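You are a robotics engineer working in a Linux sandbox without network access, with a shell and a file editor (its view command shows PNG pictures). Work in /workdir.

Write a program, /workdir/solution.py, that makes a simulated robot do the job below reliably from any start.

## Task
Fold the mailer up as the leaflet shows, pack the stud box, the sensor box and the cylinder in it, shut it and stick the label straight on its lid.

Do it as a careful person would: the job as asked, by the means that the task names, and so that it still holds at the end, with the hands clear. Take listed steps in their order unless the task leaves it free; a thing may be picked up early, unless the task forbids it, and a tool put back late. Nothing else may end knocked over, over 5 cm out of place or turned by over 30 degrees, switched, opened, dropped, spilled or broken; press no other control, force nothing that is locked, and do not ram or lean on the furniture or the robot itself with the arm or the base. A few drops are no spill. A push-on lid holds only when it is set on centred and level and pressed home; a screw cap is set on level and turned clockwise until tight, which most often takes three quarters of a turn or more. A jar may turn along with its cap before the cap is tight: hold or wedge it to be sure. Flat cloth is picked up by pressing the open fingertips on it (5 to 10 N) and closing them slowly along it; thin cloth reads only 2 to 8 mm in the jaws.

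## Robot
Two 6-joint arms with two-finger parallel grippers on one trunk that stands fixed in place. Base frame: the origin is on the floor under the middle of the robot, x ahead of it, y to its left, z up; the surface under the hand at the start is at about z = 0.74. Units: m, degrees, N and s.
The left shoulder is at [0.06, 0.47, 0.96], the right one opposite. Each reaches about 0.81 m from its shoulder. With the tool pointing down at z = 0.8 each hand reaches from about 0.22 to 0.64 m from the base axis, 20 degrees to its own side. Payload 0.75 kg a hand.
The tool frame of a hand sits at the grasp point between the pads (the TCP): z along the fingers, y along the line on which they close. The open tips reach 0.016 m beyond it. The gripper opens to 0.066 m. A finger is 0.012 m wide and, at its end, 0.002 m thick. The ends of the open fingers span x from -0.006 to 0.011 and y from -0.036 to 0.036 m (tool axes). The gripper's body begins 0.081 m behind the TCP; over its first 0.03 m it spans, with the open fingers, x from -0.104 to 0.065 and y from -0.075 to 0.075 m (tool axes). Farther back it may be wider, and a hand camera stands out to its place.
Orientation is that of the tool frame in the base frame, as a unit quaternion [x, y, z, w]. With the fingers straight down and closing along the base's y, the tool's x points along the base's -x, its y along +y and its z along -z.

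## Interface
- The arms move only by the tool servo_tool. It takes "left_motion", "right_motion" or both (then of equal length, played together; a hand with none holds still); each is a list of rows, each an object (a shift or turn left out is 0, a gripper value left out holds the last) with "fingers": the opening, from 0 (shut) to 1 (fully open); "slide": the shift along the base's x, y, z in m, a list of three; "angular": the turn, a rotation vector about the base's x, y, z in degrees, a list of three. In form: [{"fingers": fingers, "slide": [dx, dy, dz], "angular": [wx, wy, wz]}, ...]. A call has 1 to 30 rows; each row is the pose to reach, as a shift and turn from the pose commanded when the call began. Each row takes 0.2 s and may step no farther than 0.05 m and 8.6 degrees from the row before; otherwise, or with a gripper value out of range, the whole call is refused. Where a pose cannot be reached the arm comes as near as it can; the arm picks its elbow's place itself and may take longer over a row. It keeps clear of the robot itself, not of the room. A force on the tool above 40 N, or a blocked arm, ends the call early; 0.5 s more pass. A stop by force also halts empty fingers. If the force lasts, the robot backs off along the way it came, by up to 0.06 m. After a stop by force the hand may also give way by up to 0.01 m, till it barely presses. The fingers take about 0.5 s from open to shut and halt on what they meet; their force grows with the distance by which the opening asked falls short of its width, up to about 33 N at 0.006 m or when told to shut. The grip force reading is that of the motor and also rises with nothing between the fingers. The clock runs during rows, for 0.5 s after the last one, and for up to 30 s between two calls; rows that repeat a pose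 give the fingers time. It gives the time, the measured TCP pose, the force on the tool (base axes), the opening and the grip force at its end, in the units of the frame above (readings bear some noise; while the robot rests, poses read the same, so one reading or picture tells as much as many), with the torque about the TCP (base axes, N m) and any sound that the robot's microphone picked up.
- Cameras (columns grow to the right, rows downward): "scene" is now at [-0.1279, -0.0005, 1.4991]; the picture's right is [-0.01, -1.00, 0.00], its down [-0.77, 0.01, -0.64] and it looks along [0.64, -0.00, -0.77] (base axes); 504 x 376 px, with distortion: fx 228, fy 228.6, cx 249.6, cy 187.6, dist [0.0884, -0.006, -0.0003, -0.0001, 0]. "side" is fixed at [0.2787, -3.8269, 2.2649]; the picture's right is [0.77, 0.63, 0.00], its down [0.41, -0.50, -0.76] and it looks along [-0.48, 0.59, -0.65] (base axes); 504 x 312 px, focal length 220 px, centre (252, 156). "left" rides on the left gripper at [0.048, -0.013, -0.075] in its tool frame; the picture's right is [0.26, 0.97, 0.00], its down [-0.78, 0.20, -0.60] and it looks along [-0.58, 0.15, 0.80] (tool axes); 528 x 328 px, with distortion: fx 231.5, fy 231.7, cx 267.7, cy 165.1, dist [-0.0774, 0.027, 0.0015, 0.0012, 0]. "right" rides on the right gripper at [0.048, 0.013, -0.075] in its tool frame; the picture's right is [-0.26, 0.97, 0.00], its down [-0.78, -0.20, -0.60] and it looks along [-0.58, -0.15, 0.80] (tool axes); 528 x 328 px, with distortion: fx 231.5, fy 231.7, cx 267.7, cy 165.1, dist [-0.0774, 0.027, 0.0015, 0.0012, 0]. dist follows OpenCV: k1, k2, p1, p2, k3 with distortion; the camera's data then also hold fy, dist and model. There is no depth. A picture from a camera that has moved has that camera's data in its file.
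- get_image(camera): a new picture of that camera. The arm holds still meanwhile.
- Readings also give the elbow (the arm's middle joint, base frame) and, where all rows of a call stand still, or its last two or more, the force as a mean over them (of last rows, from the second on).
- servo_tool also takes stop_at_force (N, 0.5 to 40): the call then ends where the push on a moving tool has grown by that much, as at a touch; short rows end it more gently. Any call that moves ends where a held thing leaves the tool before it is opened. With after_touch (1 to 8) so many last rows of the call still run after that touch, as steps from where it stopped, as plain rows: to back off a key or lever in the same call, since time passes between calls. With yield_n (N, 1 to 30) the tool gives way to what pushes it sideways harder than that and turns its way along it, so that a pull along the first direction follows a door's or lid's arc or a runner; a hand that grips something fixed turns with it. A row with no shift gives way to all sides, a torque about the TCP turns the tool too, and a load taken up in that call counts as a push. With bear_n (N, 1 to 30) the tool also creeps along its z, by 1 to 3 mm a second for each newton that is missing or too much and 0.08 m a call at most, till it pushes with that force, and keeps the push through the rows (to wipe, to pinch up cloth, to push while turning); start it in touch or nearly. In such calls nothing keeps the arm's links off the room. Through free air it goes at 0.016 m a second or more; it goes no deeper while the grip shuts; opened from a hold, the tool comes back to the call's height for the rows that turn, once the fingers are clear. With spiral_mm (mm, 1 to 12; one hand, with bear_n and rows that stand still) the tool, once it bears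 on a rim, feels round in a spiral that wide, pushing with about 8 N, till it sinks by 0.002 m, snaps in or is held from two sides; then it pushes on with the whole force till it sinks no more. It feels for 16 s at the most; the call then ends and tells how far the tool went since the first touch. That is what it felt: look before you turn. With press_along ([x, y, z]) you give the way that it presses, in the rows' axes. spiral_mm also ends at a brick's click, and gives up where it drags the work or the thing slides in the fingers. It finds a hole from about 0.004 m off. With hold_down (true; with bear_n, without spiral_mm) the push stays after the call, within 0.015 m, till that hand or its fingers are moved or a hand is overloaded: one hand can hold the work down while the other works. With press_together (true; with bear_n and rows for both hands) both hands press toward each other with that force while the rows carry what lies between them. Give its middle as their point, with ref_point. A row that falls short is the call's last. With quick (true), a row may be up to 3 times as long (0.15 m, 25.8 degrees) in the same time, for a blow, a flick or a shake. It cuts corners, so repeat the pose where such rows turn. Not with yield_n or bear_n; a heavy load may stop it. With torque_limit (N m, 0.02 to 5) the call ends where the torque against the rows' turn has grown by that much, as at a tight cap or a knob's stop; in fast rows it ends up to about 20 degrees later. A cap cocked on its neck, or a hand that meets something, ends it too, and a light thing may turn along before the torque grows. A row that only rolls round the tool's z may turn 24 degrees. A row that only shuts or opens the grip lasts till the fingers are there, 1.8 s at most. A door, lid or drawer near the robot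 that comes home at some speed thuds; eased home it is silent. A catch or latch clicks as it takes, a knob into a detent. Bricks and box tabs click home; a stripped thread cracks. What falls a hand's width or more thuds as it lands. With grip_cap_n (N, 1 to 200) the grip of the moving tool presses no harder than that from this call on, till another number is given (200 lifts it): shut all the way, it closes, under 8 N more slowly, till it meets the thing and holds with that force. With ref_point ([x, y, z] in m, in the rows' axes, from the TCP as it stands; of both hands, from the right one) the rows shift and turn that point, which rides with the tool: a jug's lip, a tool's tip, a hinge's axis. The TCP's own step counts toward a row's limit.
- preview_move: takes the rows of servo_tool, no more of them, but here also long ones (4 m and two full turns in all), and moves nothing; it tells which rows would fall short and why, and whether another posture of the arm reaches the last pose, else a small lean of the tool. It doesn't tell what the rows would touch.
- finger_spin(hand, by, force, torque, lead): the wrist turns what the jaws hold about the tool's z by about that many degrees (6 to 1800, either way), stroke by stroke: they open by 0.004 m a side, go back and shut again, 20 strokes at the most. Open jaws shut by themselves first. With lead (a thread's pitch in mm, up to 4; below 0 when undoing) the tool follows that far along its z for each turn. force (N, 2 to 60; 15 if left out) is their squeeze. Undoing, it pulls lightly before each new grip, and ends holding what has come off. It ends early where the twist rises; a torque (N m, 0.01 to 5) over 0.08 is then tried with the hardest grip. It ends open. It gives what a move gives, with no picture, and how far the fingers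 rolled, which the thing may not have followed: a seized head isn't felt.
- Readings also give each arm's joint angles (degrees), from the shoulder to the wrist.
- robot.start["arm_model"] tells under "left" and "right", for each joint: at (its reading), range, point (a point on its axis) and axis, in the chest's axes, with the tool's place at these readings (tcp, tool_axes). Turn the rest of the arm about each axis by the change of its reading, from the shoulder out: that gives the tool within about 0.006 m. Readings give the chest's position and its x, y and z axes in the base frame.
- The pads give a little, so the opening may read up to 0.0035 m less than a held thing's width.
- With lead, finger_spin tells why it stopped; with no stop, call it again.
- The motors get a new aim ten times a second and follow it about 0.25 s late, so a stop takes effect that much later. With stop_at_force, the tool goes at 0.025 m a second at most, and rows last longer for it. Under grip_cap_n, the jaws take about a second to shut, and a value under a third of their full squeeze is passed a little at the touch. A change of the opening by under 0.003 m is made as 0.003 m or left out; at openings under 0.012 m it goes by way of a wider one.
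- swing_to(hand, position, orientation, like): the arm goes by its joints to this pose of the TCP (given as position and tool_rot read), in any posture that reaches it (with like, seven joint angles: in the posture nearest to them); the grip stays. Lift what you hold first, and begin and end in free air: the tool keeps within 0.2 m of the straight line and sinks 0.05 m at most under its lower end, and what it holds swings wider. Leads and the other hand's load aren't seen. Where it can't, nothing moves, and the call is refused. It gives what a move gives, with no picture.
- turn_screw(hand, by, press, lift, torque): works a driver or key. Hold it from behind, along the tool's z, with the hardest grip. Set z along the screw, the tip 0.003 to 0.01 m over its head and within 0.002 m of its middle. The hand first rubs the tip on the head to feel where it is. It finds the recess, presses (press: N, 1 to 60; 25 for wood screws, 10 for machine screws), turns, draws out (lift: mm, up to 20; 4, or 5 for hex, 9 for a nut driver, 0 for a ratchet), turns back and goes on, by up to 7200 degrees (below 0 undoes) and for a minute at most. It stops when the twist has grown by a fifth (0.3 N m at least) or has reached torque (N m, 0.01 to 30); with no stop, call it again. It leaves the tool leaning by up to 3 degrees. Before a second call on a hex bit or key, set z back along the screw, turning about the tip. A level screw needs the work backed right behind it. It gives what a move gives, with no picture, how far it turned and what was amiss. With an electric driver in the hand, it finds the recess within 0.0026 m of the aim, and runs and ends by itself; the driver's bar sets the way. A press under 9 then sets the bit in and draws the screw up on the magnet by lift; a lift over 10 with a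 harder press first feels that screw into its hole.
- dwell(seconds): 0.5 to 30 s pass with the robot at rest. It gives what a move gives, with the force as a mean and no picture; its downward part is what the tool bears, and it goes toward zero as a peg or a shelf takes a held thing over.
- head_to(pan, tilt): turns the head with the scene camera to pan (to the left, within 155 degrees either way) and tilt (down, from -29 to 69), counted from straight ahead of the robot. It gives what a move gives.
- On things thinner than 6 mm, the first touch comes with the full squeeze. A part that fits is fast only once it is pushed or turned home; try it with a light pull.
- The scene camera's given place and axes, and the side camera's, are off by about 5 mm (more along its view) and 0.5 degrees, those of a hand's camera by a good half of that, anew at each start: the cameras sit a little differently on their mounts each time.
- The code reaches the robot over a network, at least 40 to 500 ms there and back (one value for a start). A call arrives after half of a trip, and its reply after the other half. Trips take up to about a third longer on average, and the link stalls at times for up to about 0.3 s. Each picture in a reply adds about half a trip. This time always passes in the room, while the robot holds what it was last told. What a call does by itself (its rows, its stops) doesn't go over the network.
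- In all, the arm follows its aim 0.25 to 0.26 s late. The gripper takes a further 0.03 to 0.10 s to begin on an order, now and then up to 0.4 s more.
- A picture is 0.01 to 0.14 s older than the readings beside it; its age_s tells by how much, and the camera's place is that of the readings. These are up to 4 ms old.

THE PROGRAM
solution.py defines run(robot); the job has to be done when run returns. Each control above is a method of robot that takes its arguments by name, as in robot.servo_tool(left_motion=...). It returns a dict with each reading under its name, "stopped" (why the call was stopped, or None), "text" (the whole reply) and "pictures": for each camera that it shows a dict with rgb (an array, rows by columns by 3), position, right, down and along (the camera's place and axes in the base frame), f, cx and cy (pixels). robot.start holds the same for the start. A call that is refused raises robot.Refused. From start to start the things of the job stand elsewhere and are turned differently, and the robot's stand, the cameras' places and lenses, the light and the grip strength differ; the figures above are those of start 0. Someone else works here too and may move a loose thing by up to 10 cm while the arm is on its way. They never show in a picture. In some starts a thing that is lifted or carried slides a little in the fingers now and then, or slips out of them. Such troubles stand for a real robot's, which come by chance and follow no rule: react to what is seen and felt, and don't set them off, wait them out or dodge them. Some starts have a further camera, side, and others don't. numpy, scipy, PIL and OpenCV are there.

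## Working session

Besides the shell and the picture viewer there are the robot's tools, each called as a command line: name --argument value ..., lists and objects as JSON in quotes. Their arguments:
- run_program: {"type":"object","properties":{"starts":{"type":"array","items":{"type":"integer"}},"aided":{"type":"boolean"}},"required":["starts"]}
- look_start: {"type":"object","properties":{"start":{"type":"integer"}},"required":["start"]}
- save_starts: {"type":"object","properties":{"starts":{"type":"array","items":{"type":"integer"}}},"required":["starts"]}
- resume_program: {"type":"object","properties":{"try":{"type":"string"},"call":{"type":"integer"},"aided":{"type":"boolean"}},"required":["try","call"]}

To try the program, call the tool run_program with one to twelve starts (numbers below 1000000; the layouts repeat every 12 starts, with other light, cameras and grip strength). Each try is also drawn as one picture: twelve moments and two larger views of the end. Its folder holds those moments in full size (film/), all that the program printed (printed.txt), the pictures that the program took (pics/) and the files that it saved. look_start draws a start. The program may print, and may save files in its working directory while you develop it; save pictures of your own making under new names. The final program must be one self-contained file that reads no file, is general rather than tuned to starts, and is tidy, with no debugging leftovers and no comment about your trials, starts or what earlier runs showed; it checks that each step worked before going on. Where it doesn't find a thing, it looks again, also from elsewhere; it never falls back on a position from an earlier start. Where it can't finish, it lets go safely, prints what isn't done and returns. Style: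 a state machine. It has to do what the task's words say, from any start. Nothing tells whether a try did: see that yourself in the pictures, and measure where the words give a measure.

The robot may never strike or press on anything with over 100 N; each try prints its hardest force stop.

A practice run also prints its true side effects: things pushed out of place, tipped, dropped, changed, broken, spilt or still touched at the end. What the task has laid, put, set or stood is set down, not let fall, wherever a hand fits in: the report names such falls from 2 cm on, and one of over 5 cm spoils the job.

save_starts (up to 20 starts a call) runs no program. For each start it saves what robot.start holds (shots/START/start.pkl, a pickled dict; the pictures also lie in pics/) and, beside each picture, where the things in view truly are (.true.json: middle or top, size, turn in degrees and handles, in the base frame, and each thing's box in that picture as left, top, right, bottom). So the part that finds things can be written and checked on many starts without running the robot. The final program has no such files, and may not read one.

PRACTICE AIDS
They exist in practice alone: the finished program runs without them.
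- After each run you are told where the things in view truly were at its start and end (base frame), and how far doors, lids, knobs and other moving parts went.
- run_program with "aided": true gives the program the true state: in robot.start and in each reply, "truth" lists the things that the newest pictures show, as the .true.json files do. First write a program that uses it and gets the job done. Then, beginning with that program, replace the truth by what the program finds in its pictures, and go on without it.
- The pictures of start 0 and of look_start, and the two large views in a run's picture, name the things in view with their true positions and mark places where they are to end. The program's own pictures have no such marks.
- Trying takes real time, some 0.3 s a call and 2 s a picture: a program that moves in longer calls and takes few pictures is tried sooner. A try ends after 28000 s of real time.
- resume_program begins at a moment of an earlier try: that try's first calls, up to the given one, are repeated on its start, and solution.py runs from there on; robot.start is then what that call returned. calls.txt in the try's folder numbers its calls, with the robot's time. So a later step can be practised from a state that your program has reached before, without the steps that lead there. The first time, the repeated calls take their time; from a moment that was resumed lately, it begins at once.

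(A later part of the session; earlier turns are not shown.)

```bash
cd /workdir && cat src/27_bench.py src/50_hand.py src/60_fold.py
```

```text
# ---------------------------------------------------------------- what stands on the bench, and ways round it

ITEMS = {'stud box': (85, 50, 18), 'sensor box': (95, 40, 16), 'cylinder': (80, 32, 16)}     # sizes in mm
LABEL = (76, 100)                             # along and across the feeder
FEEDER_HEIGHT = 75
FEEDER = ((-14.3, 103.7), (-60, 60), (-FEEDER_HEIGHT, 0))     # its extent from the middle of the label that it offers
SURROUNDINGS = {'deck': ((-300, 160), (-900, 900), (0, 185)), 'bench': ((-300, 1200), (-900, 900), (-300, 0)),
                'left base': ((0, 180), (380, 560), (0, 170)), 'right base': ((0, 180), (-560, -380), (0, 170)),
                'wall': ((0, 1200), (635, 900), (0, 900)), 'leaflet': ((675, 1200), (-500, 150), (0, 280)),
                'leaflet foot': ((620, 1200), (-500, 150), (0, 12)), 'clutter': ((370, 1200), (-900, -505), (0, 60))}


class Thing:
    def __init__(self, place=None):
        self.place = place


def block(place, extent, R=np.eye(3), t=np.zeros(3)):
    """The middle, axes and half sizes of a block, from its extent in a frame on a thing."""
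    low, high = np.array(extent, float).T
    return place.world(R @ (low + high) / 2 + t), place.R @ R, (high - low) / 2 * MM


class Bench:
    """Where the things are believed to be."""

    def __init__(self):
        self.mailer, self.label = Thing(), Thing()
        self.items = {name: Thing() for name in ITEMS}
        self.feeder = None
        self.folds = {name: 0.0 for name in PANELS}
        self.locked = set()                   # folds that cannot change any more

    def blocks(self, without=()):
        blocks = {name: block(Place(0, 0, 0), extent) for name, extent in SURROUNDINGS.items()}
        if self.feeder:
            blocks['feeder'] = block(self.feeder, FEEDER)
        if self.label.place:
            blocks['label'] = block(self.label.place, ((-38, 38), (-50, 50), (-1, 1)))
        for name, (length, width, height) in ITEMS.items():
            if self.items[name].place:
                blocks[name] = block(self.items[name].place, ((-length / 2, length / 2), (-width / 2, width / 2), (0, height)))
        if self.mailer.place:
            for name, frame in panel_frames(self.folds).items():
                outline = np.array(PANELS[name][3])
                blocks[name] = block(self.mailer.place, [*zip(outline.min(0), outline.max(0)), (0, CARD)], *frame)
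        return {name: b for name, b in blocks.items() if name not in without}


def gaps(middles, radii, blocks):
    """The gaps between spheres and blocks, with the blocks along the last axis."""
    centres, axes, halves = map(np.array, zip(*blocks.values()))
    beyond = np.abs(np.einsum('...bi,bij->...bj', middles[..., None, :] - centres, axes)) - halves
    return np.linalg.norm(np.maximum(beyond, 0), axis=-1) + np.minimum(beyond.max(-1), 0) - radii[:, None]


class Router:
    """Finds ways for one arm through free air."""

    def __init__(self, hands, side, blocks, opening):
        self.arm, self.blocks, self.opening = hands[side], blocks, opening
        other = hands['left' if side == 'right' else 'right']
        self.other = other.spheres(other.q, other.width)

    def room(self, postures):
        """For each posture the least gap to each block, and last to the other arm."""
        middles, radii = self.arm.spheres(postures, self.opening)
        apart = np.linalg.norm(middles[:, :, None] - self.other[0][0], axis=-1) - radii[:, None] - self.other[1]
        return np.c_[gaps(middles, radii, self.blocks).min(1), apart.min((1, 2)) - 5 * MM]

    @staticmethod
    def leg(a, b):
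        n = int(max(np.abs(b - a) / np.radians([3.5, 3.5, 5, 7, 7, 8]))) + 1
        return a + (b - a) * (np.arange(1, n + 1) / n)[:, None]

    def detours(self, q):
        """Postures near q with the hand drawn back, raised or moved to its own side."""
        p, R = self.arm.pose(q)
        found = [q]
        for back, up, out in itertools.product((0, 0.06), (0, 0.06, 0.14), (0, 0.07, 0.15)):
            if back or up or out:
                via, fine = self.arm.solve(p - back * R[:, 2] + [0, out * SIGN[self.arm.side], up], R, q)
                found += [via] * fine
        return found

    def route(self, start, goal, margin=20 * MM):
        """Rows of motor angles from one posture to another; near the ends, what room they have will do."""
        ends = self.room([start, goal])
        anchors = self.arm.spheres([start, goal], self.opening)[0]

        def free(a, b):
            rows = np.vstack([self.leg(a, (a + b) / 2), self.leg((a + b) / 2, b)])
            away = np.linalg.norm(self.arm.spheres(rows, self.opening)[0][:, None] - anchors, axis=-1).max(-1)
            need = np.minimum((ends + 0.12 * away[..., None]).min(1) - 3 * MM, margin)
            return bool(np.all(self.room(rows) >= need))

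        if free(start, goal):
            return list(self.leg(start, goal))
        firsts = [q for q in self.detours(start) if free(start, q)]
        lasts = [q for q in self.detours(goal) if free(q, goal)]
        rest = self.arm.reach(*rest_pose(self.arm.side))
        ways = [(start, a, b, goal) for a in firsts for b in lasts] + [(start, a, rest, b, goal) for a in firsts for b in lasts]
        for way in sorted(ways, key=lambda w: np.abs(np.diff(w, axis=0) * [2, 2, 2, 1, 1, 0.5]).max(1).sum()):
            if all(free(a, b) for a, b in zip(way[1:-2], way[2:-1])):
                return [q for a, b in zip(way, way[1:]) if a is not b for q in self.leg(a, b)]
        raise Trouble('the %s hand finds no free way' % self.arm.side)


def rest_pose(side):
    R = attitude(-20 * SIGN[side])
    return np.array([0.27, 0.43 * SIGN[side], 0.98]) - R @ TIP, R


# ---------------------------------------------------------------- hands at a thing

NO_LOAD = np.zeros(3)
OUTWARD = np.array([0.0, 1.0])
MIRROR = {side: np.diag([1.0, SIGN[side], 1.0]) for side in SIDES}


def pad(axes, toward, opening):
    """The tip of the pad, in the tool frame, of the finger that lies toward a direction."""
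    return TIP + [0, np.sign(axes[:, 1] @ np.r_[toward, 0][:3]) * opening * MM / 2, 0]


class Hand:
    """One hand, or both alike, moved in the frame of a thing: in mm, mirrored so that Y points to the hand's side."""

    def __init__(self, hands, bench, thing, *sides):
        self.hands, self.bench, self.thing, self.sides = hands, bench, thing, sides
        self.side, self.arm = sides[0], hands[sides[0]]

    def at(self, thing):
        return Hand(self.hands, self.bench, thing, *self.sides)

    def pose(self, point, axes, at=TIP, side=None):
        m = MIRROR[side or self.side]
        return self.thing.place.pose(m @ point, m @ axes @ m, m @ at)

    def where(self, at=TIP):
        m = MIRROR[self.side]
        return m @ self.thing.place.local(self.arm.tip(m @ at))

    def axes(self):
        m = MIRROR[self.side]
        return m @ self.thing.place.R.T @ self.arm.pose(self.arm.goal)[1] @ m

    def opening(self):
        return min(self.hands[side].width for side in self.sides) / MM

    def lag(self):
        """How far (mm) the fingertips are from where they are meant to be."""
        return np.linalg.norm(self.arm.miss()) / MM

    def play(self, plans, openings=None, load=None, **options):
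        fingers = None if openings is None else dict.fromkeys(plans, np.asarray(openings) * MM)
        loads = None if load is None else {s: np.asarray(load, float) @ MIRROR[s] @ self.thing.place.R.T for s in plans}
        self.hands.play(plans, fingers, loads, **options)

    def stay(self, rows, **options):
        self.play({side: [self.hands[side].goal] * rows for side in self.sides}, **options)

    def trace(self, steps, at, speed):
        return self.hands.trace({s: [self.pose(step[0], step[1], at, s) for step in steps] for s in self.sides}, speed * MM)

    def go(self, *steps, at=TIP, opening=None, speed=120, **options):
        """Moves the tool's point `at` through (point, tool axes) steps, bearing a load or loads in turn."""
        self.play(self.trace(steps, at, speed)[0], opening, **options)

    def sweep(self, *steps, speed=60, **options):
        """Moves through (point, tool axes, opening) steps, with the fingers keeping pace."""
        plans, counts = self.trace(steps, TIP, speed)
        openings = np.interp(np.arange(1, sum(counts) + 1), np.cumsum([0] + counts), [self.opening()] + [s[2] for s in steps])
        self.play(plans, openings, **options)

    def shift(self, *shifts, opening=None, speed=120, **options):
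        """Moves through shifts from where the hand is meant to be, without turning."""
        paths = {}
        for side in self.sides:
            p, R = self.hands[side].pose(self.hands[side].goal)
            paths[side] = [(p + self.thing.place.R @ MIRROR[side] @ shift * MM, R) for shift in shifts]
        self.play(self.hands.trace(paths, speed * MM)[0], opening, **options)

    def back_off(self, distance, **options):
        self.shift(-distance * self.axes()[:, 2], **options)

    def travel(self, point, axes, opening=None, at=TIP, **options):
        """Goes through free air, round whatever is in the way."""
        for side in self.sides:
            self.travel_to(side, self.pose(point, axes, at, side), opening, **options)

    def travel_to(self, side, pose, opening=None, **options):
        arm = self.hands[side]
        goal = arm.reach(*pose)
        if goal is None:
            raise Trouble('the %s hand cannot reach %s' % (side, np.round(pose[0], 3)))
        router = Router(self.hands, side, self.bench.blocks(), max(arm.width, (opening or 0) * MM))
        self.play({side: router.route(arm.goal, goal)}, opening, **options)
        if np.linalg.norm(arm.miss()) > 7 * MM:
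            self.hands.settle([side], 3 * MM)

    def grip(self, opening, cap=200, rows=0):
        """Sets the opening: at once, or little by little over so many rows."""
        self.stay(max(rows, 3), openings=np.linspace(self.opening(), opening, rows + 1)[1:] if rows else opening, grip_cap_n=cap)

    def settle(self):
        self.hands.settle(self.sides)

    def press(self, load):
        """From a pose that just touches: bears on the work with a force, without sliding."""
        self.stay(3, load=load)

    def relax(self):
        """Takes the load off where the hand is."""
        self.play({side: [self.hands[side].q.copy()] for side in self.sides}, load=NO_LOAD)

    def pin(self, x, y, axes, opening, load=(0, 0, -10)):
        """Pins the card to the bench with the fingertips."""
        self.go(([x, y, 30], axes), ([x, y, 12], axes), opening=opening)
        self.settle()
        self.go(([x, y, CARD + 1], axes), speed=30)
        self.press(load)

    def let_go(self, *shifts):
        self.relax()
        self.shift([0, 0, 8], *shifts)

    def lift_edge(self, edge, outward, axes, opening, steps, loads):
        """Slides a fingertip along the bench against an edge of the card, and carries that edge through the steps.

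        The pull of the bench is eased off slowly, so that the finger is hard against the edge before it rises."""
        edge, out, at = np.r_[edge, 0], np.r_[outward, 0], pad(axes, outward, opening)
        self.travel(edge + 6 * out + [0, 0, 50], axes, opening, at)
        self.go((edge + 6 * out + [0, 0, 9], axes), at=at)
        self.settle()
        self.go((edge + 6 * out, axes), at=at, speed=20, load=[NO_LOAD, [0, 0, -3]])
        self.go((edge - out, axes), at=at, speed=12, load=[*loads[0][:2], -3])
        self.go(steps[0], at=at, load=loads[0], stride=1.2 * MM)
        found = out * np.clip((self.where(at) - steps[0][0]) @ out, -4, 4)
        self.go(*[(point + found, axes) for point, axes in steps[1:]], at=at, speed=50, load=loads[1:])


# ---------------------------------------------------------------- folding the end walls

AHEAD = np.array([1.0, 0.0])
BACK_FOOT = np.array([56.5, 86, CARD / 2])        # points on the creases of the flat blank
LID_HINGE = np.array([119.5, 100, CARD / 2])
FRONT_FOOT = np.array([-56.5, -52, CARD / 2])


def strut(outward, angles, push, lift):
    """The loads with which a fingertip carries a caught edge round its crease."""
    return np.array([polar(NO_LOAD, outward, -push, a) + polar(NO_LOAD, outward, lift, a + 90) for a in angles])


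def lift_lid(hand):
    """Catches the flat lid at its corner and bends it up, so that it stays clear of the bench."""
    edge, outward, axes = np.array([218.5, 101]), unit([163, 58]), rot('z', 30) @ attitude(-90, 9, 12)
    at, angles = pad(axes, outward, 38), range(4, 77, 4)
    hand.lift_edge(edge, outward, axes, 38, [(polar(LID_HINGE, AHEAD, 97, a), rot('y', -0.2 * a) @ axes) for a in angles],
                   strut(AHEAD, angles, 8, 2) - [0, 2.5, 0])
    hand.go(*[(polar(LID_HINGE + [0, y, 0], AHEAD, r, a), rot('y', -15) @ axes) for r, a, y in ((99, 68, 1), (135, 68, 7))],
            at=at, load=[NO_LOAD] * 5)


def lid_axes(angle, steep=65, tilt=0):
    """Tool axes for a finger on either face of the lid, which stands at an angle to the bench."""
    return rot('y', -angle) @ rot('z', -steep) @ rot('x', tilt) @ pointing([0, -1, 0], [-1, 0, 0])


def at_lid(back, lid, x=204, y=86, lift=0, twist=0, **slant):
    return on_panel('lid', {'back': back, 'lid': lid}, x, y, lift), lid_axes(back + lid - twist, **slant)


def pinch_lid(hand, back, lid):
    """Slips one finger under the lifted lid's corner and takes that corner by its faces."""
    low, raised = {'steep': 35, 'tilt': np.interp(back + lid, [35, 70], [30, 10])}, max(back, 15)
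    hand.travel(*at_lid(back, lid, 235, 165, 70, **low), 66)
    hand.go(at_lid(back, lid, 230, 150, 10, **low), at_lid(back, lid, 205, 105, 10, **low),
            at_lid(raised - 7, 67 - raised, 205, 100, 25, steep=45, tilt=15), at_lid(raised, 77 - raised, 203, 86, 15))
    hand.grip(0, rows=5)


def raise_back_wall(hand):
    """Pulls the pinched lid taut and tips it back, so that the wall under it swings up and over."""
    hand.go(*[(polar(BACK_FOOT, AHEAD, radius, angle), lid_axes(slope)) for angle, radius, slope in
              ((62, 148, 72), (66, 162, 60), (69, 162, 48), (72, 159, 42), (76, 152, 40), (82, 140, 42))], speed=60)


def crease_back_wall(hand):
    """Bends the wall as far as its ears allow, so that it stays nearly upright."""
    hand.go(at_lid(138, -72), speed=80)
    hand.go(at_lid(150, -84), speed=80, load=[0, 0, -10])
    hand.hands.dwell(10)
    hand.go(at_lid(138, -78), speed=80, load=NO_LOAD)
    hand.go(at_lid(120, -68), at_lid(102, -54), at_lid(88, -44), speed=80)
    hand.grip(45)
    hand.go(at_lid(88, -44, 210, 170))


def lift_front_wall(hand):
    """Catches the rim of the flat front wall and bends it up, so that it stays clear of the bench."""
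    axes, angles = attitude(-92, -10, 4), range(4, 85, 4)
    at = pad(axes, -AHEAD, 42)
    hand.lift_edge([-119.5, -52], -AHEAD, axes, 42, [(polar(FRONT_FOOT, -AHEAD, 61, a), axes) for a in angles],
                   strut(-AHEAD, angles, 11, 3))
    hand.go(*[(polar(FRONT_FOOT, -AHEAD, r, a), axes) for r, a in ((61, 70), (62, 52), (74, 38), (90, 50))], at=at, load=[NO_LOAD] * 5)


def push_front_wall(hand):
    """Bends the lifted front wall as far as its ears allow, with a fingertip that goes round its crease."""
    def touch(radius, angle):
        axes = attitude(*[np.interp(angle, [20, 100], ends) for ends in ((-90, -70), (-11, -32), (12, 15))])
        opening = np.interp(angle, [40, 110], [62, 18])
        return polar(FRONT_FOOT - [0, 20, 0], -AHEAD, radius, angle) + axes @ (TIP - pad(axes, -AHEAD, opening)) / MM, axes, opening

    def sweep(*steps, push=0.0):
        hand.sweep(*[touch(*step) for step in steps], speed=80, load=strut(-AHEAD, [a for _, a in steps], 0, push))

    hand.travel(*touch(90, 45))
    sweep((90, 35), (76, 12), (60, 20))
    sweep(*[(55, a) for a in range(30, 135, 12)], push=2.5)
    sweep((55, 138), (55, 146), (55, 151), push=11)
    hand.hands.dwell(10)
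    sweep((55, 140), (55, 120), (58, 90), (62, 60), (85, 60), (110, 70))


# ---------------------------------------------------------------- folding the side walls

SIDE_FOOT = np.array([0, 98.2, CARD / 2])
SIDE_RIDGE = np.array([0, 168.1, CARD / 2])


def on_inner_wall(outer, rolled, depth):
    """A point on the far face of the left inner wall, `depth` from its crease; `rolled` is both upper creases' sum."""
    top = min(0.7 * rolled, 90)
    return on_panel('left inner', {'left outer': outer, 'left top': top, 'left inner': rolled - top}, 0, 168.1 + depth, -2)


def fold_ear(hand, end, wall, wall_pushed):
    """Bends an ear far inward with the shut fingers, so that it stays in."""
    s, name = (1 if end == 'back' else -1), 'left %s ear' % end

    def touch(angle):
        folds = {end: np.interp(angle, [-20, 50, 120], [wall, *wall_pushed]), name: angle}
        return (on_panel(name, folds, s * 90, 135, -5),
                attitude(-90, np.interp(angle, [60, 150], [0, -8 * s]), np.interp(angle, [0, 60], [30 + 5 * s, 35])))

    point, axes = touch(-42)
    hand.travel(point + [0, 35, 30], axes, 0)
    hand.go((point + [0, 22, 0], axes), (point, axes))
    hand.go(*[touch(a) for a in (-20, 0, 20, 40, 60, 75, 90, 105, 120, 130, 140, 152)], speed=80)
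    hand.hands.dwell(3)
    point, axes = touch(65)
    hand.go(*[touch(a) for a in (130, 110, 90, 70)], (point + [0, 40, 25], axes), (point + [0, 45, 50], axes))


def astride(lean=0):
    """Tool axes for a finger on either side of a side wall, with the wrist leaning outward and away from the lid."""
    return rot('y', -12) @ attitude(0, 0, lean)


def upright_end_wall(hand, end, wall, ear):
    """Takes an end wall by its folded ear and presses that ear down on the floor, which stands the wall upright."""
    s, name = (1 if end == 'back' else -1), 'left %s ear' % end

    def at_ear(wall, ear, rise=0):
        axes = rot('y', s * (90 - wall) - 13 * (1 + s)) @ DOWN
        return on_panel(name, {end: wall, name: ear}, s * 88, 128) - rise * axes[:, 2], axes

    hand.travel(*at_ear(wall, ear, 50), 36)
    hand.settle()
    hand.go(at_ear(wall, ear))
    hand.sweep((*at_ear(wall, 90), 0), speed=5)
    hand.grip(0)
    if hand.opening() < 1:
        raise Trouble('the %s ear could not be gripped' % end)
    hand.go(at_ear((wall + 91) / 2, 90), at_ear(91, 90), speed=20, load=[NO_LOAD, [0, 0, -10]])


def lift_inner_wall(hand):
    """Catches the rim of a flat inner wall and bends it up, so that it stays clear of the bench."""
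    axes, centre, angles = attitude(0, 0, 11), SIDE_RIDGE - [0, 1.5, 0], range(4, 89, 4)
    at = pad(axes, OUTWARD, 42)
    hand.lift_edge([0, 230], OUTWARD, axes, 42, [(polar(centre, OUTWARD, 60.5, a), axes) for a in angles],
                   strut(OUTWARD, angles, 8, 2))
    hand.go(*[(polar(centre, OUTWARD, r, a), axes) for r, a in ((61, 78), (62, 65), (66, 50), (85, 48))], at=at, load=[NO_LOAD] * 5)


def pinch_inner_wall(hand, angle):
    """Takes the lifted inner wall by its faces."""
    axes, point = astride(25), polar(SIDE_RIDGE, OUTWARD, 35, angle + 6)
    opening = 2 * (polar(SIDE_RIDGE, OUTWARD, 62, angle) - point) @ axes[:, 1] + 18
    hand.travel(point - 55 * axes[:, 2], axes, opening)
    hand.settle()
    hand.go((point, axes))
    hand.sweep((polar(SIDE_RIDGE, OUTWARD, 35, 65), axes, 0), speed=15)


def crease_side_wall(hand):
    """Stands the side up by the pinched inner wall, then clamps the top strip and bends the crease under it."""
    hand.go(*[(polar(polar(SIDE_FOOT, OUTWARD, 69, a), OUTWARD, 35, 65 + a / 3.6), astride(25 - a / 3.6))
              for a in range(10, 91, 10)], speed=70)
    hand.grip(0, cap=4)
    hand.go(([0, 98, 65], astride()), speed=40, load=[[0, 0, -6]] * 6)
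    hand.relax()
    hand.grip(12)
    hand.go(([0, 98, 63.5], astride()), speed=20)
    hand.settle()
    hand.grip(0)
    hand.go(*[(polar(SIDE_FOOT, OUTWARD, 63, a), astride(lean)) for a, lean in
              ((75, -3), (60, -6), (45, -9), (30, -12), (12, -15), (30, -12), (45, -9), (60, -6), (75, -3), (88, 0),
               (70, 5), (50, 10))], speed=70)
    hand.grip(44)
    hand.back_off(85)


def rolling(outer, rolled, depth, lean, opening=None):
    """One fingertip on the inner wall's far face; unless an opening is given, the other one backs the outer wall."""
    axes, inner, face = astride(lean), on_inner_wall(outer, rolled, depth), polar(NO_LOAD, OUTWARD, 1, outer - 90)
    opening = (4.5 - (inner - SIDE_FOOT) @ face) / (axes[:, 1] @ face) if opening is None else opening
    return inner + axes[:, 1] * opening / 2, axes, opening


def raise_side_wall(hand, outer, rolled):
    """Pushes a creased side up against the ears, and its top strip over them."""
    steps = ((45, 50, 16, 30, 20), (60, 54, 15, 30, 24), (75, 58, 14, 30, 30), (88, 64, 13, 30, 34), (90, 80, 13, 30, 32))
    if rolled > 75:
        steps = ((outer, rolled, 24, 60, 50), (outer, rolled, 24, 60), (outer / 2 + 45, rolled, 20, 46))
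    point, axes, opening = rolling(*steps[0])
    hand.travel(point + [0, 45, 60], axes, opening)
    hand.go((point + [0, 40, 0], axes))
    hand.sweep(*[rolling(*step) for step in steps], rolling(90, max(rolled, 95), 13, 30))


def ease_back_wall(hand):
    """Lets the held back wall lean out a little, so that the top strip can pass down inside it."""
    hand.relax()
    turn = rot('y', 5.5)
    hand.go((BACK_FOOT + turn @ (hand.where() - BACK_FOOT), turn @ hand.axes()), speed=10)


def roll_side_wall(hand):
    """Pushes the inner wall over and down, close to its crease so that the top strip turns as well."""
    hand.sweep(*[rolling(90, *step) for step in ((120, 14, 28), (135, 16, 22), (145, 26, 12), (150, 42, 0))], speed=30)


def squeeze_side_wall(hand):
    """Squeezes the double wall low down, which brings its tabs over their slots."""
    hand.sweep(([0, 83, 17], astride(), 36), speed=30)
    hand.sweep(([0, 95, 17], astride(), 0), speed=12)


def wipe_side_wall(hand):
    """Strokes the lightly held double wall downward, which draws its tabs into their slots."""
    hand.grip(30)
    hand.go(([0, 95, 28], astride()))
    hand.settle()
    hand.grip(0, rows=5)
    hand.grip(0, cap=6)
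    hand.go(([0, 95, 8], astride()), speed=20, load=[0, 0, -10])
    hand.relax()


def leave_side_wall(hand):
    hand.grip(30)
    hand.go(([0, 95, 85], astride()))


def seat_side_wall(hand, force=15):
    """From above the double wall: presses on its top, with the fingertips across it."""
    axes = attitude(-90, 0, -2)
    hand.go(([0, 93, 82], axes), opening=20)
    hand.settle()
    hand.go(([0, 93, 66], axes), speed=30)
    hand.press([0, 0, -force])
    hand.let_go([0, 0, 40])


def hold_side_wall(hand):
    """Takes a double wall by its faces."""
    hand.travel([0, 95, 100], astride(), 34)
    hand.go(([0, 95, 36], astride()))
    hand.settle()
    hand.grip(0, rows=5)
```

```bash
cd /workdir && cat src/65_pack.py src/70_shut.py src/75_label.py
```

```text
# ---------------------------------------------------------------- the things to pack

BERTHS = {'stud box': (-4, 0), 'sensor box': (52, -13), 'cylinder': (-56, 13)}     # Y in the mailer, and the hand's lean
GRIP_HEIGHT = 6.5                             # of the fingertips over an item's underside


def outline(name, place):
    """Points round the rim of an item, on the bench."""
    length, width, _ = ITEMS[name]
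    return place.world([[x * length / 2, y * width / 2, 0] for x in (-1, -0.5, 0, 0.5, 1) for y in (-1, 0, 1)])


def distance_to_blank(name, place, mailer):
    points = mailer.local(outline(name, place))
    return min(-cv2.pointPolygonTest(np.float32(panel[3]), (x, y), True) for panel in PANELS.values() for x, y, _ in points)


def distance_to_items(bench, name, place):
    others = {n: b for n, b in bench.blocks().items() if n in ITEMS and n != name}
    points = outline(name, place) + [0, 0, 8 * MM]
    return gaps(points, np.zeros(len(points)), others).min() / MM if others else np.inf


def item_grasps(hand, name):
    """The ways to take an item by its long sides, the roomiest first: room (m), point along the item and tool axes."""
    place, blocks, grasps = hand.thing.place, hand.bench.blocks(without=[name, 'bench']), []
    for yaw, lean, roll, x in itertools.product((0, 180), (0, -12, 12, -24, 24), (0, -11, 11), (0, -12, 12)):
        axes = attitude(yaw, lean, roll)
        postures = [hand.arm.reach(*hand.pose([x, 0, z], axes)) for z in (7, 80)]
        if all(q is not None and -120 < np.degrees(q[5]) < 160 for q in postures):
            room = gaps(*hand.arm.spheres(postures, (ITEMS[name][1] + 15) * MM), blocks)[:, 1:].min()
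            handiness = abs(wrap(place.angle + yaw)) / 90 + abs(lean) / 4 + abs(roll) + abs(x) / 3
            grasps.append((min(room, 12 * MM) - handiness * 0.5 * MM, x, axes))
    return sorted(grasps, key=lambda grasp: -grasp[0])


def choose_item_grasp(hand, name):
    """The point and tool axes of the roomiest way to take an item that the robot allows with some margin."""
    for _, x, axes in item_grasps(hand, name)[:20]:
        poses = [hand.pose([x, 0, z], axes) for z in (82, 45, 7)]
        postures = [hand.arm.reach(p + [-6 * MM, 3 * MM, 0], R) for p, R in poses]
        if all(q is not None for q in postures) and hand.hands.allows(hand.side, postures):
            return x, axes
    hand.thing.place = None
    raise Trouble('the %s is out of reach' % name)


def cargo_spheres(name, x):
    length, width, _ = ITEMS[name]
    return np.array([(TIP[0] / MM - x + f * length / 2, y * (width / 2 - 8), 14, 12)
                     for f in (-0.85, -0.3, 0.3, 0.85) for y in (-1, 1)]) * MM


def grip_pose(x, axes):
    """The origin and axes of a gripped item in the tool frame."""
    level = pointing(axes[:, 2] * [1, 0, 1], axes[:, 0] * [1, 0, 1])
    return TIP - level.T @ [x, 0, GRIP_HEIGHT] * MM, level.T


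def slant(grip):
    """The angle by which the wrist leans toward the lid when a gripped item lies level in the box."""
    return np.degrees(np.arctan(grip[1][2, 0] / grip[1][0, 0]))


def spots_near(place):
    """Places at the side of the bench for an item, the handiest first."""
    spots = [Place(x, y, place.angle + turn) for x in np.arange(0.30, 0.59, 0.02) for y in np.arange(0.32, 0.52, 0.02)
             for turn in (0, wrap(-place.angle, 180), wrap(90 - place.angle, 180))]
    return sorted(spots, key=lambda spot: np.linalg.norm(spot.origin - place.origin) + abs(spot.angle - place.angle) * MM)


def is_free(hand, name, spot, x, axes):
    """Whether a held item can be set down at a place, and taken up from there again."""
    q = hand.arm.reach(*hand.at(Thing(spot)).pose([x, 0, GRIP_HEIGHT], axes))
    return (q is not None and abs(q[5] - hand.arm.goal[5]) < 2 and distance_to_items(hand.bench, name, spot) > 35
            and gaps(*hand.arm.spheres(q, 66 * MM), hand.bench.blocks([name, 'bench', *PANELS])).min() > 8 * MM)


def choose_berth(name, packed, grip):
    """The fingertips' point and the tool axes that set a held item in its berth, on top of whatever lies there."""
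    (y, lean), width, floor = BERTHS[name], ITEMS[name][1], CARD
    for other, place in packed.items():
        across = outline(other, place)[:, 1] / MM
        if across.min() < y + width / 2 - 6 and across.max() > y - width / 2 + 6:
            floor = CARD + ITEMS[other][2]
    axes = attitude(0, slant(grip), lean)
    offset = axes @ (grip[0] - TIP) / MM
    return np.array([4 - offset[0], y, floor + GRIP_HEIGHT - 0.5 + width / 2 * np.sin(np.radians(abs(lean)))]), axes


def way_into_box(hand, berth, axes):
    """Steps that keep a held item low, and the wrist clear of the lid's wing, till it is over its berth."""
    (x0, y0, _), (x, y, z) = hand.where(), berth
    return [([x0, max(y0, 275), 40], hand.axes())] + [(point, axes) for point in (
        [x - 10, 275, 40], [x - 10, 160, 42], [x - 8, 145, 95], [x, y, 95])]


# ---------------------------------------------------------------- shutting the lid

def on_lid(lid, point, axes):
    """A point and tool axes that are given on the flat blank, as they are with the lid at an angle."""
    R, t = panel_frames({'back': 90, 'lid': lid})['lid']
    return R @ point + t, R @ axes


def beside(lean, tilt, yaw=0):
    """Tool axes on the flat blank: the wrist leans outward, then swings toward the flap."""
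    return rot('x', -lean) @ attitude(yaw, tilt)


WING_CREASE = np.array([185, 87, CARD / 2])
FLAP_CREASE = np.array([229.5, 55, CARD / 2])


def flap_pose(lid, flap, out=0):
    axes = rot('y', -flap) @ beside(90, 12 - flap / 12, 180)
    return on_lid(lid, polar(FLAP_CREASE, [1, 0], 40, flap) - out * axes[:, 2], axes)


def wedge(lid, flap, depth, out=0):
    """Fingers astride the edge between lid and flap, from the side; they hold the flap at the given angle."""
    axes, half = rot('y', 90 - flap / 2) @ beside(90, np.interp(lid, [-45, 20], [6, 22]), 180), np.radians(90 - flap / 2)
    point = polar([229.5, 62, CARD / 2], [1, 0], depth, 90 + flap / 2) - out * axes[:, 2]
    return (*on_lid(lid, point, axes), min(2 * (depth + 5) * np.tan(half) + CARD / np.cos(half), 66))


def fold_flap(hand, lid):
    """Takes the tuck flap from the side and bends it far over."""
    hand.travel(*flap_pose(lid, 0, 100), 60)
    hand.go(flap_pose(lid, 0))
    hand.grip(0, rows=5)
    if hand.opening() > 1:
        hand.go(*[flap_pose(lid, flap) for flap in (25, 50, 75, 100, 120, 138, 110, 75)])
    hand.grip(30)
    hand.back_off(100)


def bend_wings(hand, lid):
    """Takes flat wings by their faces and bends them till they stay half up."""
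    def wing(angle, radius=20, lean=None):
        return on_lid(lid, polar(WING_CREASE, OUTWARD, radius, angle), beside(90 - angle if lean is None else lean, 75 + lid))

    hand.travel(*wing(20, 130, 65), 60)
    hand.go(wing(10, 70, 65), wing(20, 22, 65), speed=100)
    hand.grip(0, rows=5)
    hand.go(*[wing(angle) for angle in (40, 60, 82, 60, 45)], speed=100)
    hand.grip(40)
    hand.go(wing(45, 100), speed=100)


def squeeze_wings(hand, lid):
    """Squeezes half-raised wings flat onto the lid; they spring back to upright."""
    def side(y, height):
        return on_lid(lid, [180, y, height], beside(88, 20))

    def over(angle):
        _, y, height = polar(WING_CREASE, OUTWARD, 38, angle)
        height = max(height + 1, 4)
        return (*side(y, (height - 3) / 2), height + 3)

    hand.travel(*side(175, 15), 32)
    hand.go(side(140, 10), speed=100)
    hand.sweep(*[over(angle) for angle in (45, 60, 90, 110, 130, 145, 160)], (*side(48, 3), 0))
    hand.hands.dwell(1)
    hand.grip(66, rows=5)
    hand.go(side(58, 29), side(185, 29), speed=100)


def swing_lid(hand, lid, flap):
    """Brings the lid over, with the flap held in."""
    hand.travel(*wedge(lid - 2, flap, 12, 100)[:2], 66)
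    hand.go(wedge(lid - 2, flap, 12)[:2])
    steps = ((-35, 85, 16), (-20, 95, 17), (0, 108, 18), (20, 118, 20))
    hand.sweep(wedge(lid, 75, 14), *[wedge(max(angle, min(lid, 45)), *rest) for angle, *rest in steps], speed=100)


def tuck_flap(hand):
    """Lowers the lid till the flap's rim is behind the front wall; if the rim lands on that wall, bends it farther."""
    for held in (122, 131):
        hand.sweep(wedge(45, held, 20), wedge(54, held, 20), wedge(63, held - 2, 19), wedge(71, 112, 17), speed=80)
        if hand.lag() < 11:
            return
    hand.sweep(wedge(45, 112, 17))
    raise Trouble('the flap does not go in')


def on_lid_top(lid):
    return on_lid(lid, [205, 25, -1], DOWN)[0], attitude(-90, 0, 25)


# ---------------------------------------------------------------- the label

LID_TOP = 66.0                                # height of the shut lid in mm
LABEL_GOAL = (0, -20)                         # where the leaflet shows the label's middle on the shut mailer
LABEL_GRIP = np.array([-28, 37, 0.0])         # where the fingertips take it, on the part that overhangs the feeder
DABBING = attitude(-90, 0, 20)


class LabelGrasp:
    """A way to take the label from the hand's own side, with one finger over it and one under it."""

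    def __init__(self, side, heading, pitch, flip):
        self.side, self.heading, self.pitch, self.flip = side, heading, pitch, flip
        self.point = LABEL_GRIP.copy()

    def step(self, height, pitch=None, back=0):
        """Point and tool axes in the label's frame."""
        along = rot('z', -self.heading) @ rot('y', self.pitch if pitch is None else pitch) @ [1, 0, 0]
        return self.point + [0, 0, height] - back * along, pointing(along, self.flip * np.cross(along, [0, 0, 1]))

    def taking(self):
        return [self.step(0, back=42), self.step(0), self.step(60)]

    def laying(self):
        return [self.step(height, pitch, back) for height, pitch, back in
                ((80, 10, 0), (45, 8, -4), (32, 8, -4), (22, 10, -2), (13, 14, 0), (5, 24, 0), (16, 24, 27), (55, 24, 75))]


def label_goal(mailer):
    return Place(*mailer.world([*LABEL_GOAL, 0])[:2], mailer.angle, mailer.rise + LID_TOP * MM)


def choose_label_grasp(hands, bench):
    """The roomiest way to take the label that also lets it be laid on the lid."""
    blocks = bench.blocks(without=['label', 'deck', 'left base', 'right base', 'lid', 'flap'])
    goal, options = Thing(label_goal(bench.mailer.place)), []
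    for grasp in [LabelGrasp(*g) for g in itertools.product(SIDES, range(40, 116, 5), (22, 30, 38), (1, -1))]:
        hand = Hand(hands, bench, bench.label, grasp.side)
        poses = [hand.pose(*s) for s in grasp.taking()]
        poses += [(p - [5 * MM, 0, 0], R) for p, R in poses[::-1]] + [hand.at(goal).pose(*s) for s in grasp.laying()[::2]]
        postures = list(itertools.takewhile(lambda q: q is not None, (hand.arm.reach(*pose) for pose in poses)))
        if len(postures) == len(poses) and all(q[4] > np.radians(12) and max(abs(q[[3, 5]])) < np.radians(160) for q in postures):
            taking = gaps(*hand.arm.spheres(postures[:3], 24 * MM), blocks).min() / MM
            laying = gaps(*hand.arm.spheres(postures[6:], 0), blocks)[:, 10:].min() / MM
            if taking > 4 and laying > -2:
                options.append((min(taking, 9) + min(laying, 4) - abs(grasp.heading - 75) / 20 - grasp.pitch / 3
                                - 3 * (grasp.side == 'left') + grasp.flip / 2, grasp, postures[:6]))
    for _, grasp, postures in sorted(options, key=lambda option: -option[0]):
        if hands.allows(grasp.side, postures):
            return grasp
    raise Trouble('there is no way to take the label')


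def dab(hand, y):
    """Presses the label down with both fingertips, one near each long edge."""
    hand.go(([0, y, 14], DABBING))
    hand.settle()
    hand.go(([0, y, 2], DABBING), speed=30)
    hand.press([0, 0, -5])
```

```bash
cd /workdir && sed -n 1,330p src/90_job.py
```

```text
# ---------------------------------------------------------------- the job

WATCH_FOLDING = ([0, 225, 150], attitude(-90, 0, 15))     # from where a hand's camera sees the mailer
WATCH_BOX = ([20, 235, 150], attitude(-90, 0, 35))
PACKING = Place(0.355, 0.08, 0)               # where both hands reach the box best
LOCKED_SIDE = {'outer': 90, 'top': 83, 'inner': 97, 'front ear': 90, 'back ear': 90}
SPRUNG_LID = {'lid': 50, 'flap': 56, 'left wing': 92, 'right wing': 92}     # as it stands with its flap outside
FALL_BACK = {'back wall': 'square up', 'front wall': 'move up', 'left lock': 'left side', 'right lock': 'right side',
             'wings': 'flap', 'shut': 'flap'}
MOST_VISITS, MOST_TROUBLES = 14, 5


class Job:
    """The state machine. Each state does one step, checks it, and gives the next state."""

    def __init__(self, robot):
        self.hands, self.bench = Hands(robot), Bench()
        self.eyes = Eyes(self.hands, self.bench)
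        self.mailer, self.folds = self.bench.mailer, self.bench.folds
        self.left, self.right, self.both = (Hand(self.hands, self.bench, self.mailer, *sides)
                                            for sides in (['left'], ['right'], SIDES))
        self.clicks_before = {}               # for each side, the clicks that were heard before it was rolled
        self.packed = {}                      # for each item in the box, its place in the box's frame
        self.held = self.grasp = None
        self.visits, self.troubles = collections.Counter(), collections.Counter()

    # ------------------------------------------------------------ looking

    def rest(self):
        for side in SIDES:
            self.both.travel_to(side, rest_pose(side), 66)

    def overview(self, side, *others):
        views = []
        for pose in overview_poses(side):
            self.both.travel_to(side, pose, 66)
            views += [self.eyes.shoot(name) for name in (side, *others)]
        return views

    def search(self, what, find, *sides):
        """Seeks a thing from the head, then from above with each hand in turn."""
        place = find([self.eyes.shoot('scene')])
        for side in sides:
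            if not place:
                place = find(self.overview(side, 'scene'))
                self.both.travel_to(side, rest_pose(side))
        if not place:
            raise Trouble('the %s is not to be seen' % what)
        return place

    def find_label(self):
        self.bench.feeder = self.bench.label.place = self.search('label', self.eyes.find_label, 'right', 'left')

    def find_items(self):
        """Looks over the bench for the items that are not packed."""
        names = [name for name in ('sensor box', 'stud box', 'cylinder') if name not in self.packed]
        for name in names:
            self.bench.items[name].place = None
        for side in SIDES:
            views = self.overview(side)
            for name in names:
                self.bench.items[name].place = self.bench.items[name].place or self.eyes.find_item(name, views)
            missing = [name for name in names if not self.bench.items[name].place]
            if not missing:
                return
            self.both.travel_to(side, rest_pose(side))
        raise Trouble('the %s is not to be seen' % missing[0])

    def look(self, hand=None, **expected):
        """Looks at the mailer, from the side if a hand is given. `expected` names the folds that should have changed."""
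        expected = {name.replace('_', ' '): angle for name, angle in expected.items()}
        changed = {name: self.folds[name] for name in expected}
        self.folds.update(expected)
        if hand:
            square = Thing(Place(max(self.mailer.place.x, 0.3), self.mailer.place.y, 0))
            hand.at(square).travel(*(WATCH_BOX if self.is_locked('right') else WATCH_FOLDING), 66)
        self.eyes.see_mailer(changed)

    def is_locked(self, side):
        return side + ' outer' in self.bench.locked

    def stands(self, end):
        return self.folds['back'] > 60 and self.folds['lid'] < -25 if end == 'back' else self.folds['front'] > 72

    # ------------------------------------------------------------ moving and holding the mailer

    def station(self, x, y):
        """A place for the mailer, moved left if the flat blank would meet the feeder there."""
        corners = self.bench.feeder.world([[x, y, 0] for x in (-38, FEEDER[0][1]) for y in FEEDER[1]])
        return Place(x, max(y, corners[:, 1].max() + 0.195 + y), 0)

    def bring_to(self, goal):
        """Whether the mailer is at a place; if not, it is slid there, with a fingertip on each flat side wall."""
        start = self.mailer.place
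        way = np.array([goal.x - start.x, goal.y - start.y, 1.25 * (goal.angle - start.angle)])
        if np.all(np.abs(way) < [8 * MM, 16 * MM, 5.5]):
            return True
        places = [start.shifted(*way * f) for f in np.linspace(0, 1, 7)]

        def pose(side, place, height):
            point = place.world([0, SIGN[side] * 130, height])
            R = attitude(-90 * SIGN[side], np.clip((0.30 - point[0]) * 250, 0, 22), 20 * SIGN[side])
            return point - R @ TIP, R

        def move(legs, speed, loads=None):
            self.hands.play(self.hands.trace({s: [pose(s, *leg) for leg in legs] for s in SIDES}, speed)[0], loads=loads)

        for side in SIDES:
            self.both.travel_to(side, pose(side, start, 50), 0)
        move([(start, 12)], 0.1)
        self.both.settle()
        move([(start, CARD + 1)], 0.03)
        self.both.press([0, 1.5, -8])
        loads = {s: [self.hands[s].load + 3.5 * unit(pose(s, goal, 0)[0] - pose(s, start, 0)[0])] * 8 for s in SIDES}
        move([(place, CARD + 1) for place in places], 0.06, loads)
        self.both.let_go([0, 0, 50])
        self.mailer.place = goal
        self.look(self.both)
        return False

    def hold_box(self):
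        hold_side_wall(self.left)
        if self.left.opening() < 4:
            raise Trouble('the left wall could not be gripped')

    def put_box(self):
        """Draws the box by its held left wall to where it is packed, and lets go."""
        self.mailer.place = PACKING
        self.left.go(([0, 95, 37], astride()), speed=60)
        self.left.relax()
        self.left.grip(30)
        self.left.back_off(80)
        self.look(self.both, lid=self.folds['lid'])

    def centre_box(self):
        if not self.mailer.place.near(PACKING, 28, 9):
            self.hold_box()
            self.put_box()

    def hold_down(self, hand, x, y, height, axes, opening, load, **expected):
        """Comes down on the floor from a height and pins it."""
        before = self.mailer.place
        hand.travel([x, y, height], axes, opening)
        hand.pin(x, y, axes, opening, load)
        self.look(**expected)
        if not before.near(self.mailer.place, 12, 6):
            raise Trouble('the mailer has moved')

    def hold_floor(self, hand):
        """Pins the floor between the standing end walls; the near finger also backs the front wall."""
        self.hold_down(hand, -10, 33, 85, attitude(90, 0, 15), 54, (0, -4, -20), front=84)

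    # ------------------------------------------------------------ parts of the folding

    def lift(self, hand, stroke, height, **expected):
        """Repeats a lifting stroke till the folds that it bends add up to an angle."""
        for attempt in range(5):
            if sum(self.folds[name] for name in expected) > height:
                return
            if attempt < 4:
                stroke(hand)
                self.look(None if 'front' in expected else hand, **expected)
        raise Trouble('the %s fold could not be lifted' % list(expected)[-1])

    def fold_ears(self, hand):
        for end, pushed in (('back', (7, 13)), ('front', (-3, -2))):
            name = '%s %s ear' % (hand.side, end)
            for _ in range(3):
                if self.folds[name] < 60:
                    fold_ear(hand, end, self.folds[end], self.folds[end] + np.array(pushed))
                    self.look(hand, **{name: 82, end: self.folds[end]})
            if self.folds[name] < 60:
                raise Trouble('the %s does not stay in' % name)

    def crease_side(self, hand, holder):
        outer, top, inner = (hand.side + ' ' + part for part in ('outer', 'top', 'inner'))
        if self.folds[outer] > 25:
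            return
        self.lift(hand, lift_inner_wall, 22, **{top: 18, inner: 14})
        holder.press([0, 0, -8])
        pinch_inner_wall(hand, self.folds[top] + self.folds[inner])
        if hand.opening() < 1:
            raise Trouble('the %s inner wall could not be gripped' % hand.side)
        crease_side_wall(hand)
        self.look(hand, **{outer: 45, top: 35, inner: 15})
        if self.folds[outer] <= 25:
            raise Trouble('the %s side does not stay up' % hand.side)

    def lock_side(self, hand, easer=None):
        """Rolls a side wall over the ears and works it down till both its tabs are heard to go home."""
        outer, top, inner = (hand.side + ' ' + part for part in ('outer', 'top', 'inner'))
        heard = self.clicks_before.setdefault(hand.side, self.hands.clicks)
        caught = self.folds[outer] > 80       # rolled over already, with the tabs resting on the floor
        if not caught:
            raise_side_wall(hand, self.folds[outer], self.folds[top] + self.folds[inner])
        if easer:
            ease_back_wall(easer)
        if caught:
            hand.travel([0, 95, 100], astride(), 30)
            seat_side_wall(hand, 24)
            hold_side_wall(hand)
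        else:
            roll_side_wall(hand)
            if hand.lag() > 22:
                leave_side_wall(hand)
                raise Trouble('the %s wall does not roll over' % hand.side)
            squeeze_side_wall(hand)
        for stroke in (wipe_side_wall, squeeze_side_wall, wipe_side_wall) if caught else (wipe_side_wall, wipe_side_wall):
            if self.hands.clicks < heard + 2:
                stroke(hand)
        leave_side_wall(hand)
        if self.hands.clicks < heard + 2:
            self.folds.update({outer: 90, top: 65, inner: 114})
            self.look(hand, **{outer: 52, top: 35, inner: 65})
            raise Trouble('the %s wall did not lock' % hand.side)
        for part, angle in LOCKED_SIDE.items():
            self.folds[hand.side + ' ' + part] = angle
            self.bench.locked.add(hand.side + ' ' + part)
        seat_side_wall(hand)
        self.look(hand)

    # ------------------------------------------------------------ parts of the packing

    def take_item(self, name):
        """Grips an item on the bench. Gives the hand in the item's frame, and the point and tool axes of the grip."""
        thing, width = self.bench.items[name], ITEMS[name][1]
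        hand = self.left.at(thing)
        for _ in range(4):
            x, axes = choose_item_grasp(hand, name)
            hand.travel([x, 0, 82], axes, 66)
            before, thing.place = thing.place, self.eyes.find_item(name, [self.eyes.shoot(hand.side)], thing.place)
            if not thing.place:
                raise Trouble('the %s is not where it was' % name)
            if thing.place.near(before, 15, 12):
                hand.go(([x, 0, 30], axes), opening=width + 15)
                hand.settle()
                hand.go(([x, 0, GRIP_HEIGHT], axes), speed=50)
                hand.grip(0, cap=15, rows=5)
                if abs(hand.opening() + 1 - width) < 5:
                    self.held, hand.arm.cargo = (name, thing.place, x, axes), cargo_spheres(name, x * axes[0, 0])
                    return hand, x, axes
                hand.grip(66)
                hand.shift([0, 0, 70])
        raise Trouble('the %s could not be gripped' % name)

    def release_item(self, hand, gap):
        hand.grip(ITEMS[self.held[0]][1] + gap)
        self.held, hand.arm.cargo = None, NO_CARGO
        hand.back_off(85)

    def set_down(self, spot):
        """Sets the held item on the bench, from close above that place."""
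        name, _, x, axes = self.held
        hand = self.left.at(Thing(spot))
        hand.go(([x, 0, 34], axes), ([x, 0, 16], axes), carrying=True)
        hand.settle()
        hand.go(([x, 0, GRIP_HEIGHT + 0.5], axes), speed=40)
        self.release_item(hand, 15)
        self.bench.items[name].place = self.eyes.find_item(name, [self.eyes.shoot(hand.side)], spot) or spot

    def room_for(self, name, place):
        """How far (mm) an item at a place is from where the mailer is folded."""
        return min(distance_to_blank(name, place, self.station(x, 0.06)) for x in (0.315, 0.405))

    def set_aside(self, hand):
        """Sets the item that has just been gripped on the nearest handy spot at the side of the bench."""
        name, place, x, axes = self.held
        for spot in spots_near(place):
            if (self.room_for(name, spot) > 55 and distance_to_blank(name, spot, self.mailer.place) > 25
                    and is_free(hand, name, spot, x, axes)):
                hand.go(([x, 0, 34], axes), carrying=True)
                return self.set_down(spot)
        raise Trouble('there is no room for the %s' % name)

    def is_inside(self, place):
        return bool(np.all(np.abs(self.mailer.place.local(place.origin)[:2]) < [50, 85]))

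    # ------------------------------------------------------------ states

    def survey(self):
        """Finds the things, and calibrates the arms and cameras on the flat blank."""
        self.rest()
        self.find_label()
        place = self.mailer.place = self.search('mailer', self.eyes.find_blank, 'left')
        views = []
        for side in SIDES:
            for pose in survey_poses(side, place):
                self.both.travel_to(side, pose)
                views.append(self.eyes.shoot(side))
            self.both.travel_to(side, rest_pose(side))
        if not place.near(self.search('mailer', self.eyes.find_blank, 'left'), 4, 1.5):
            return 'survey'
        self.eyes.calibrate(views + [self.eyes.shoot('scene')])
        self.find_label()
        return 'make room'

    def make_room(self):
        """Sets aside the items that lie where the mailer is to be folded."""
        items = self.bench.items
        if not all(thing.place for thing in items.values()):
            self.find_items()
        crowding = [name for name, thing in items.items() if self.room_for(name, thing.place) < 42]
        if not crowding:
            self.look(self.both)
            return 'square up'
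        name = max(crowding, key=lambda n: [grasp[0] for grasp in item_grasps(self.left.at(items[n]), n)])
        self.set_aside(self.take_item(name)[0])
        return 'make room'

    def square_up(self):
        if self.stands('back'):
            return 'move up'
        return 'back wall' if self.bring_to(self.station(0.315, 0.06)) else 'square up'

    def back_wall(self):
        self.hold_down(self.right, -15, -50, 50, attitude(-90, -12, 22), 0, (4, -1, -20))
        if self.folds['back'] < 15:
            self.lift(self.left, lift_lid, 17, lid=27)
        pinch_lid(self.left, self.folds['back'], self.folds['lid'])
        if self.left.opening() < 1:
            raise Trouble('the lid could not be gripped')
        raise_back_wall(self.left)
        self.folds.update(back=70, lid=15)
        self.look(back=108, lid=-50)
        if self.folds['lid'] > -20:
            self.left.go(at_lid(45, 35))
            self.folds.update(back=30, lid=35)
            raise Trouble('the back wall did not swing over')
```

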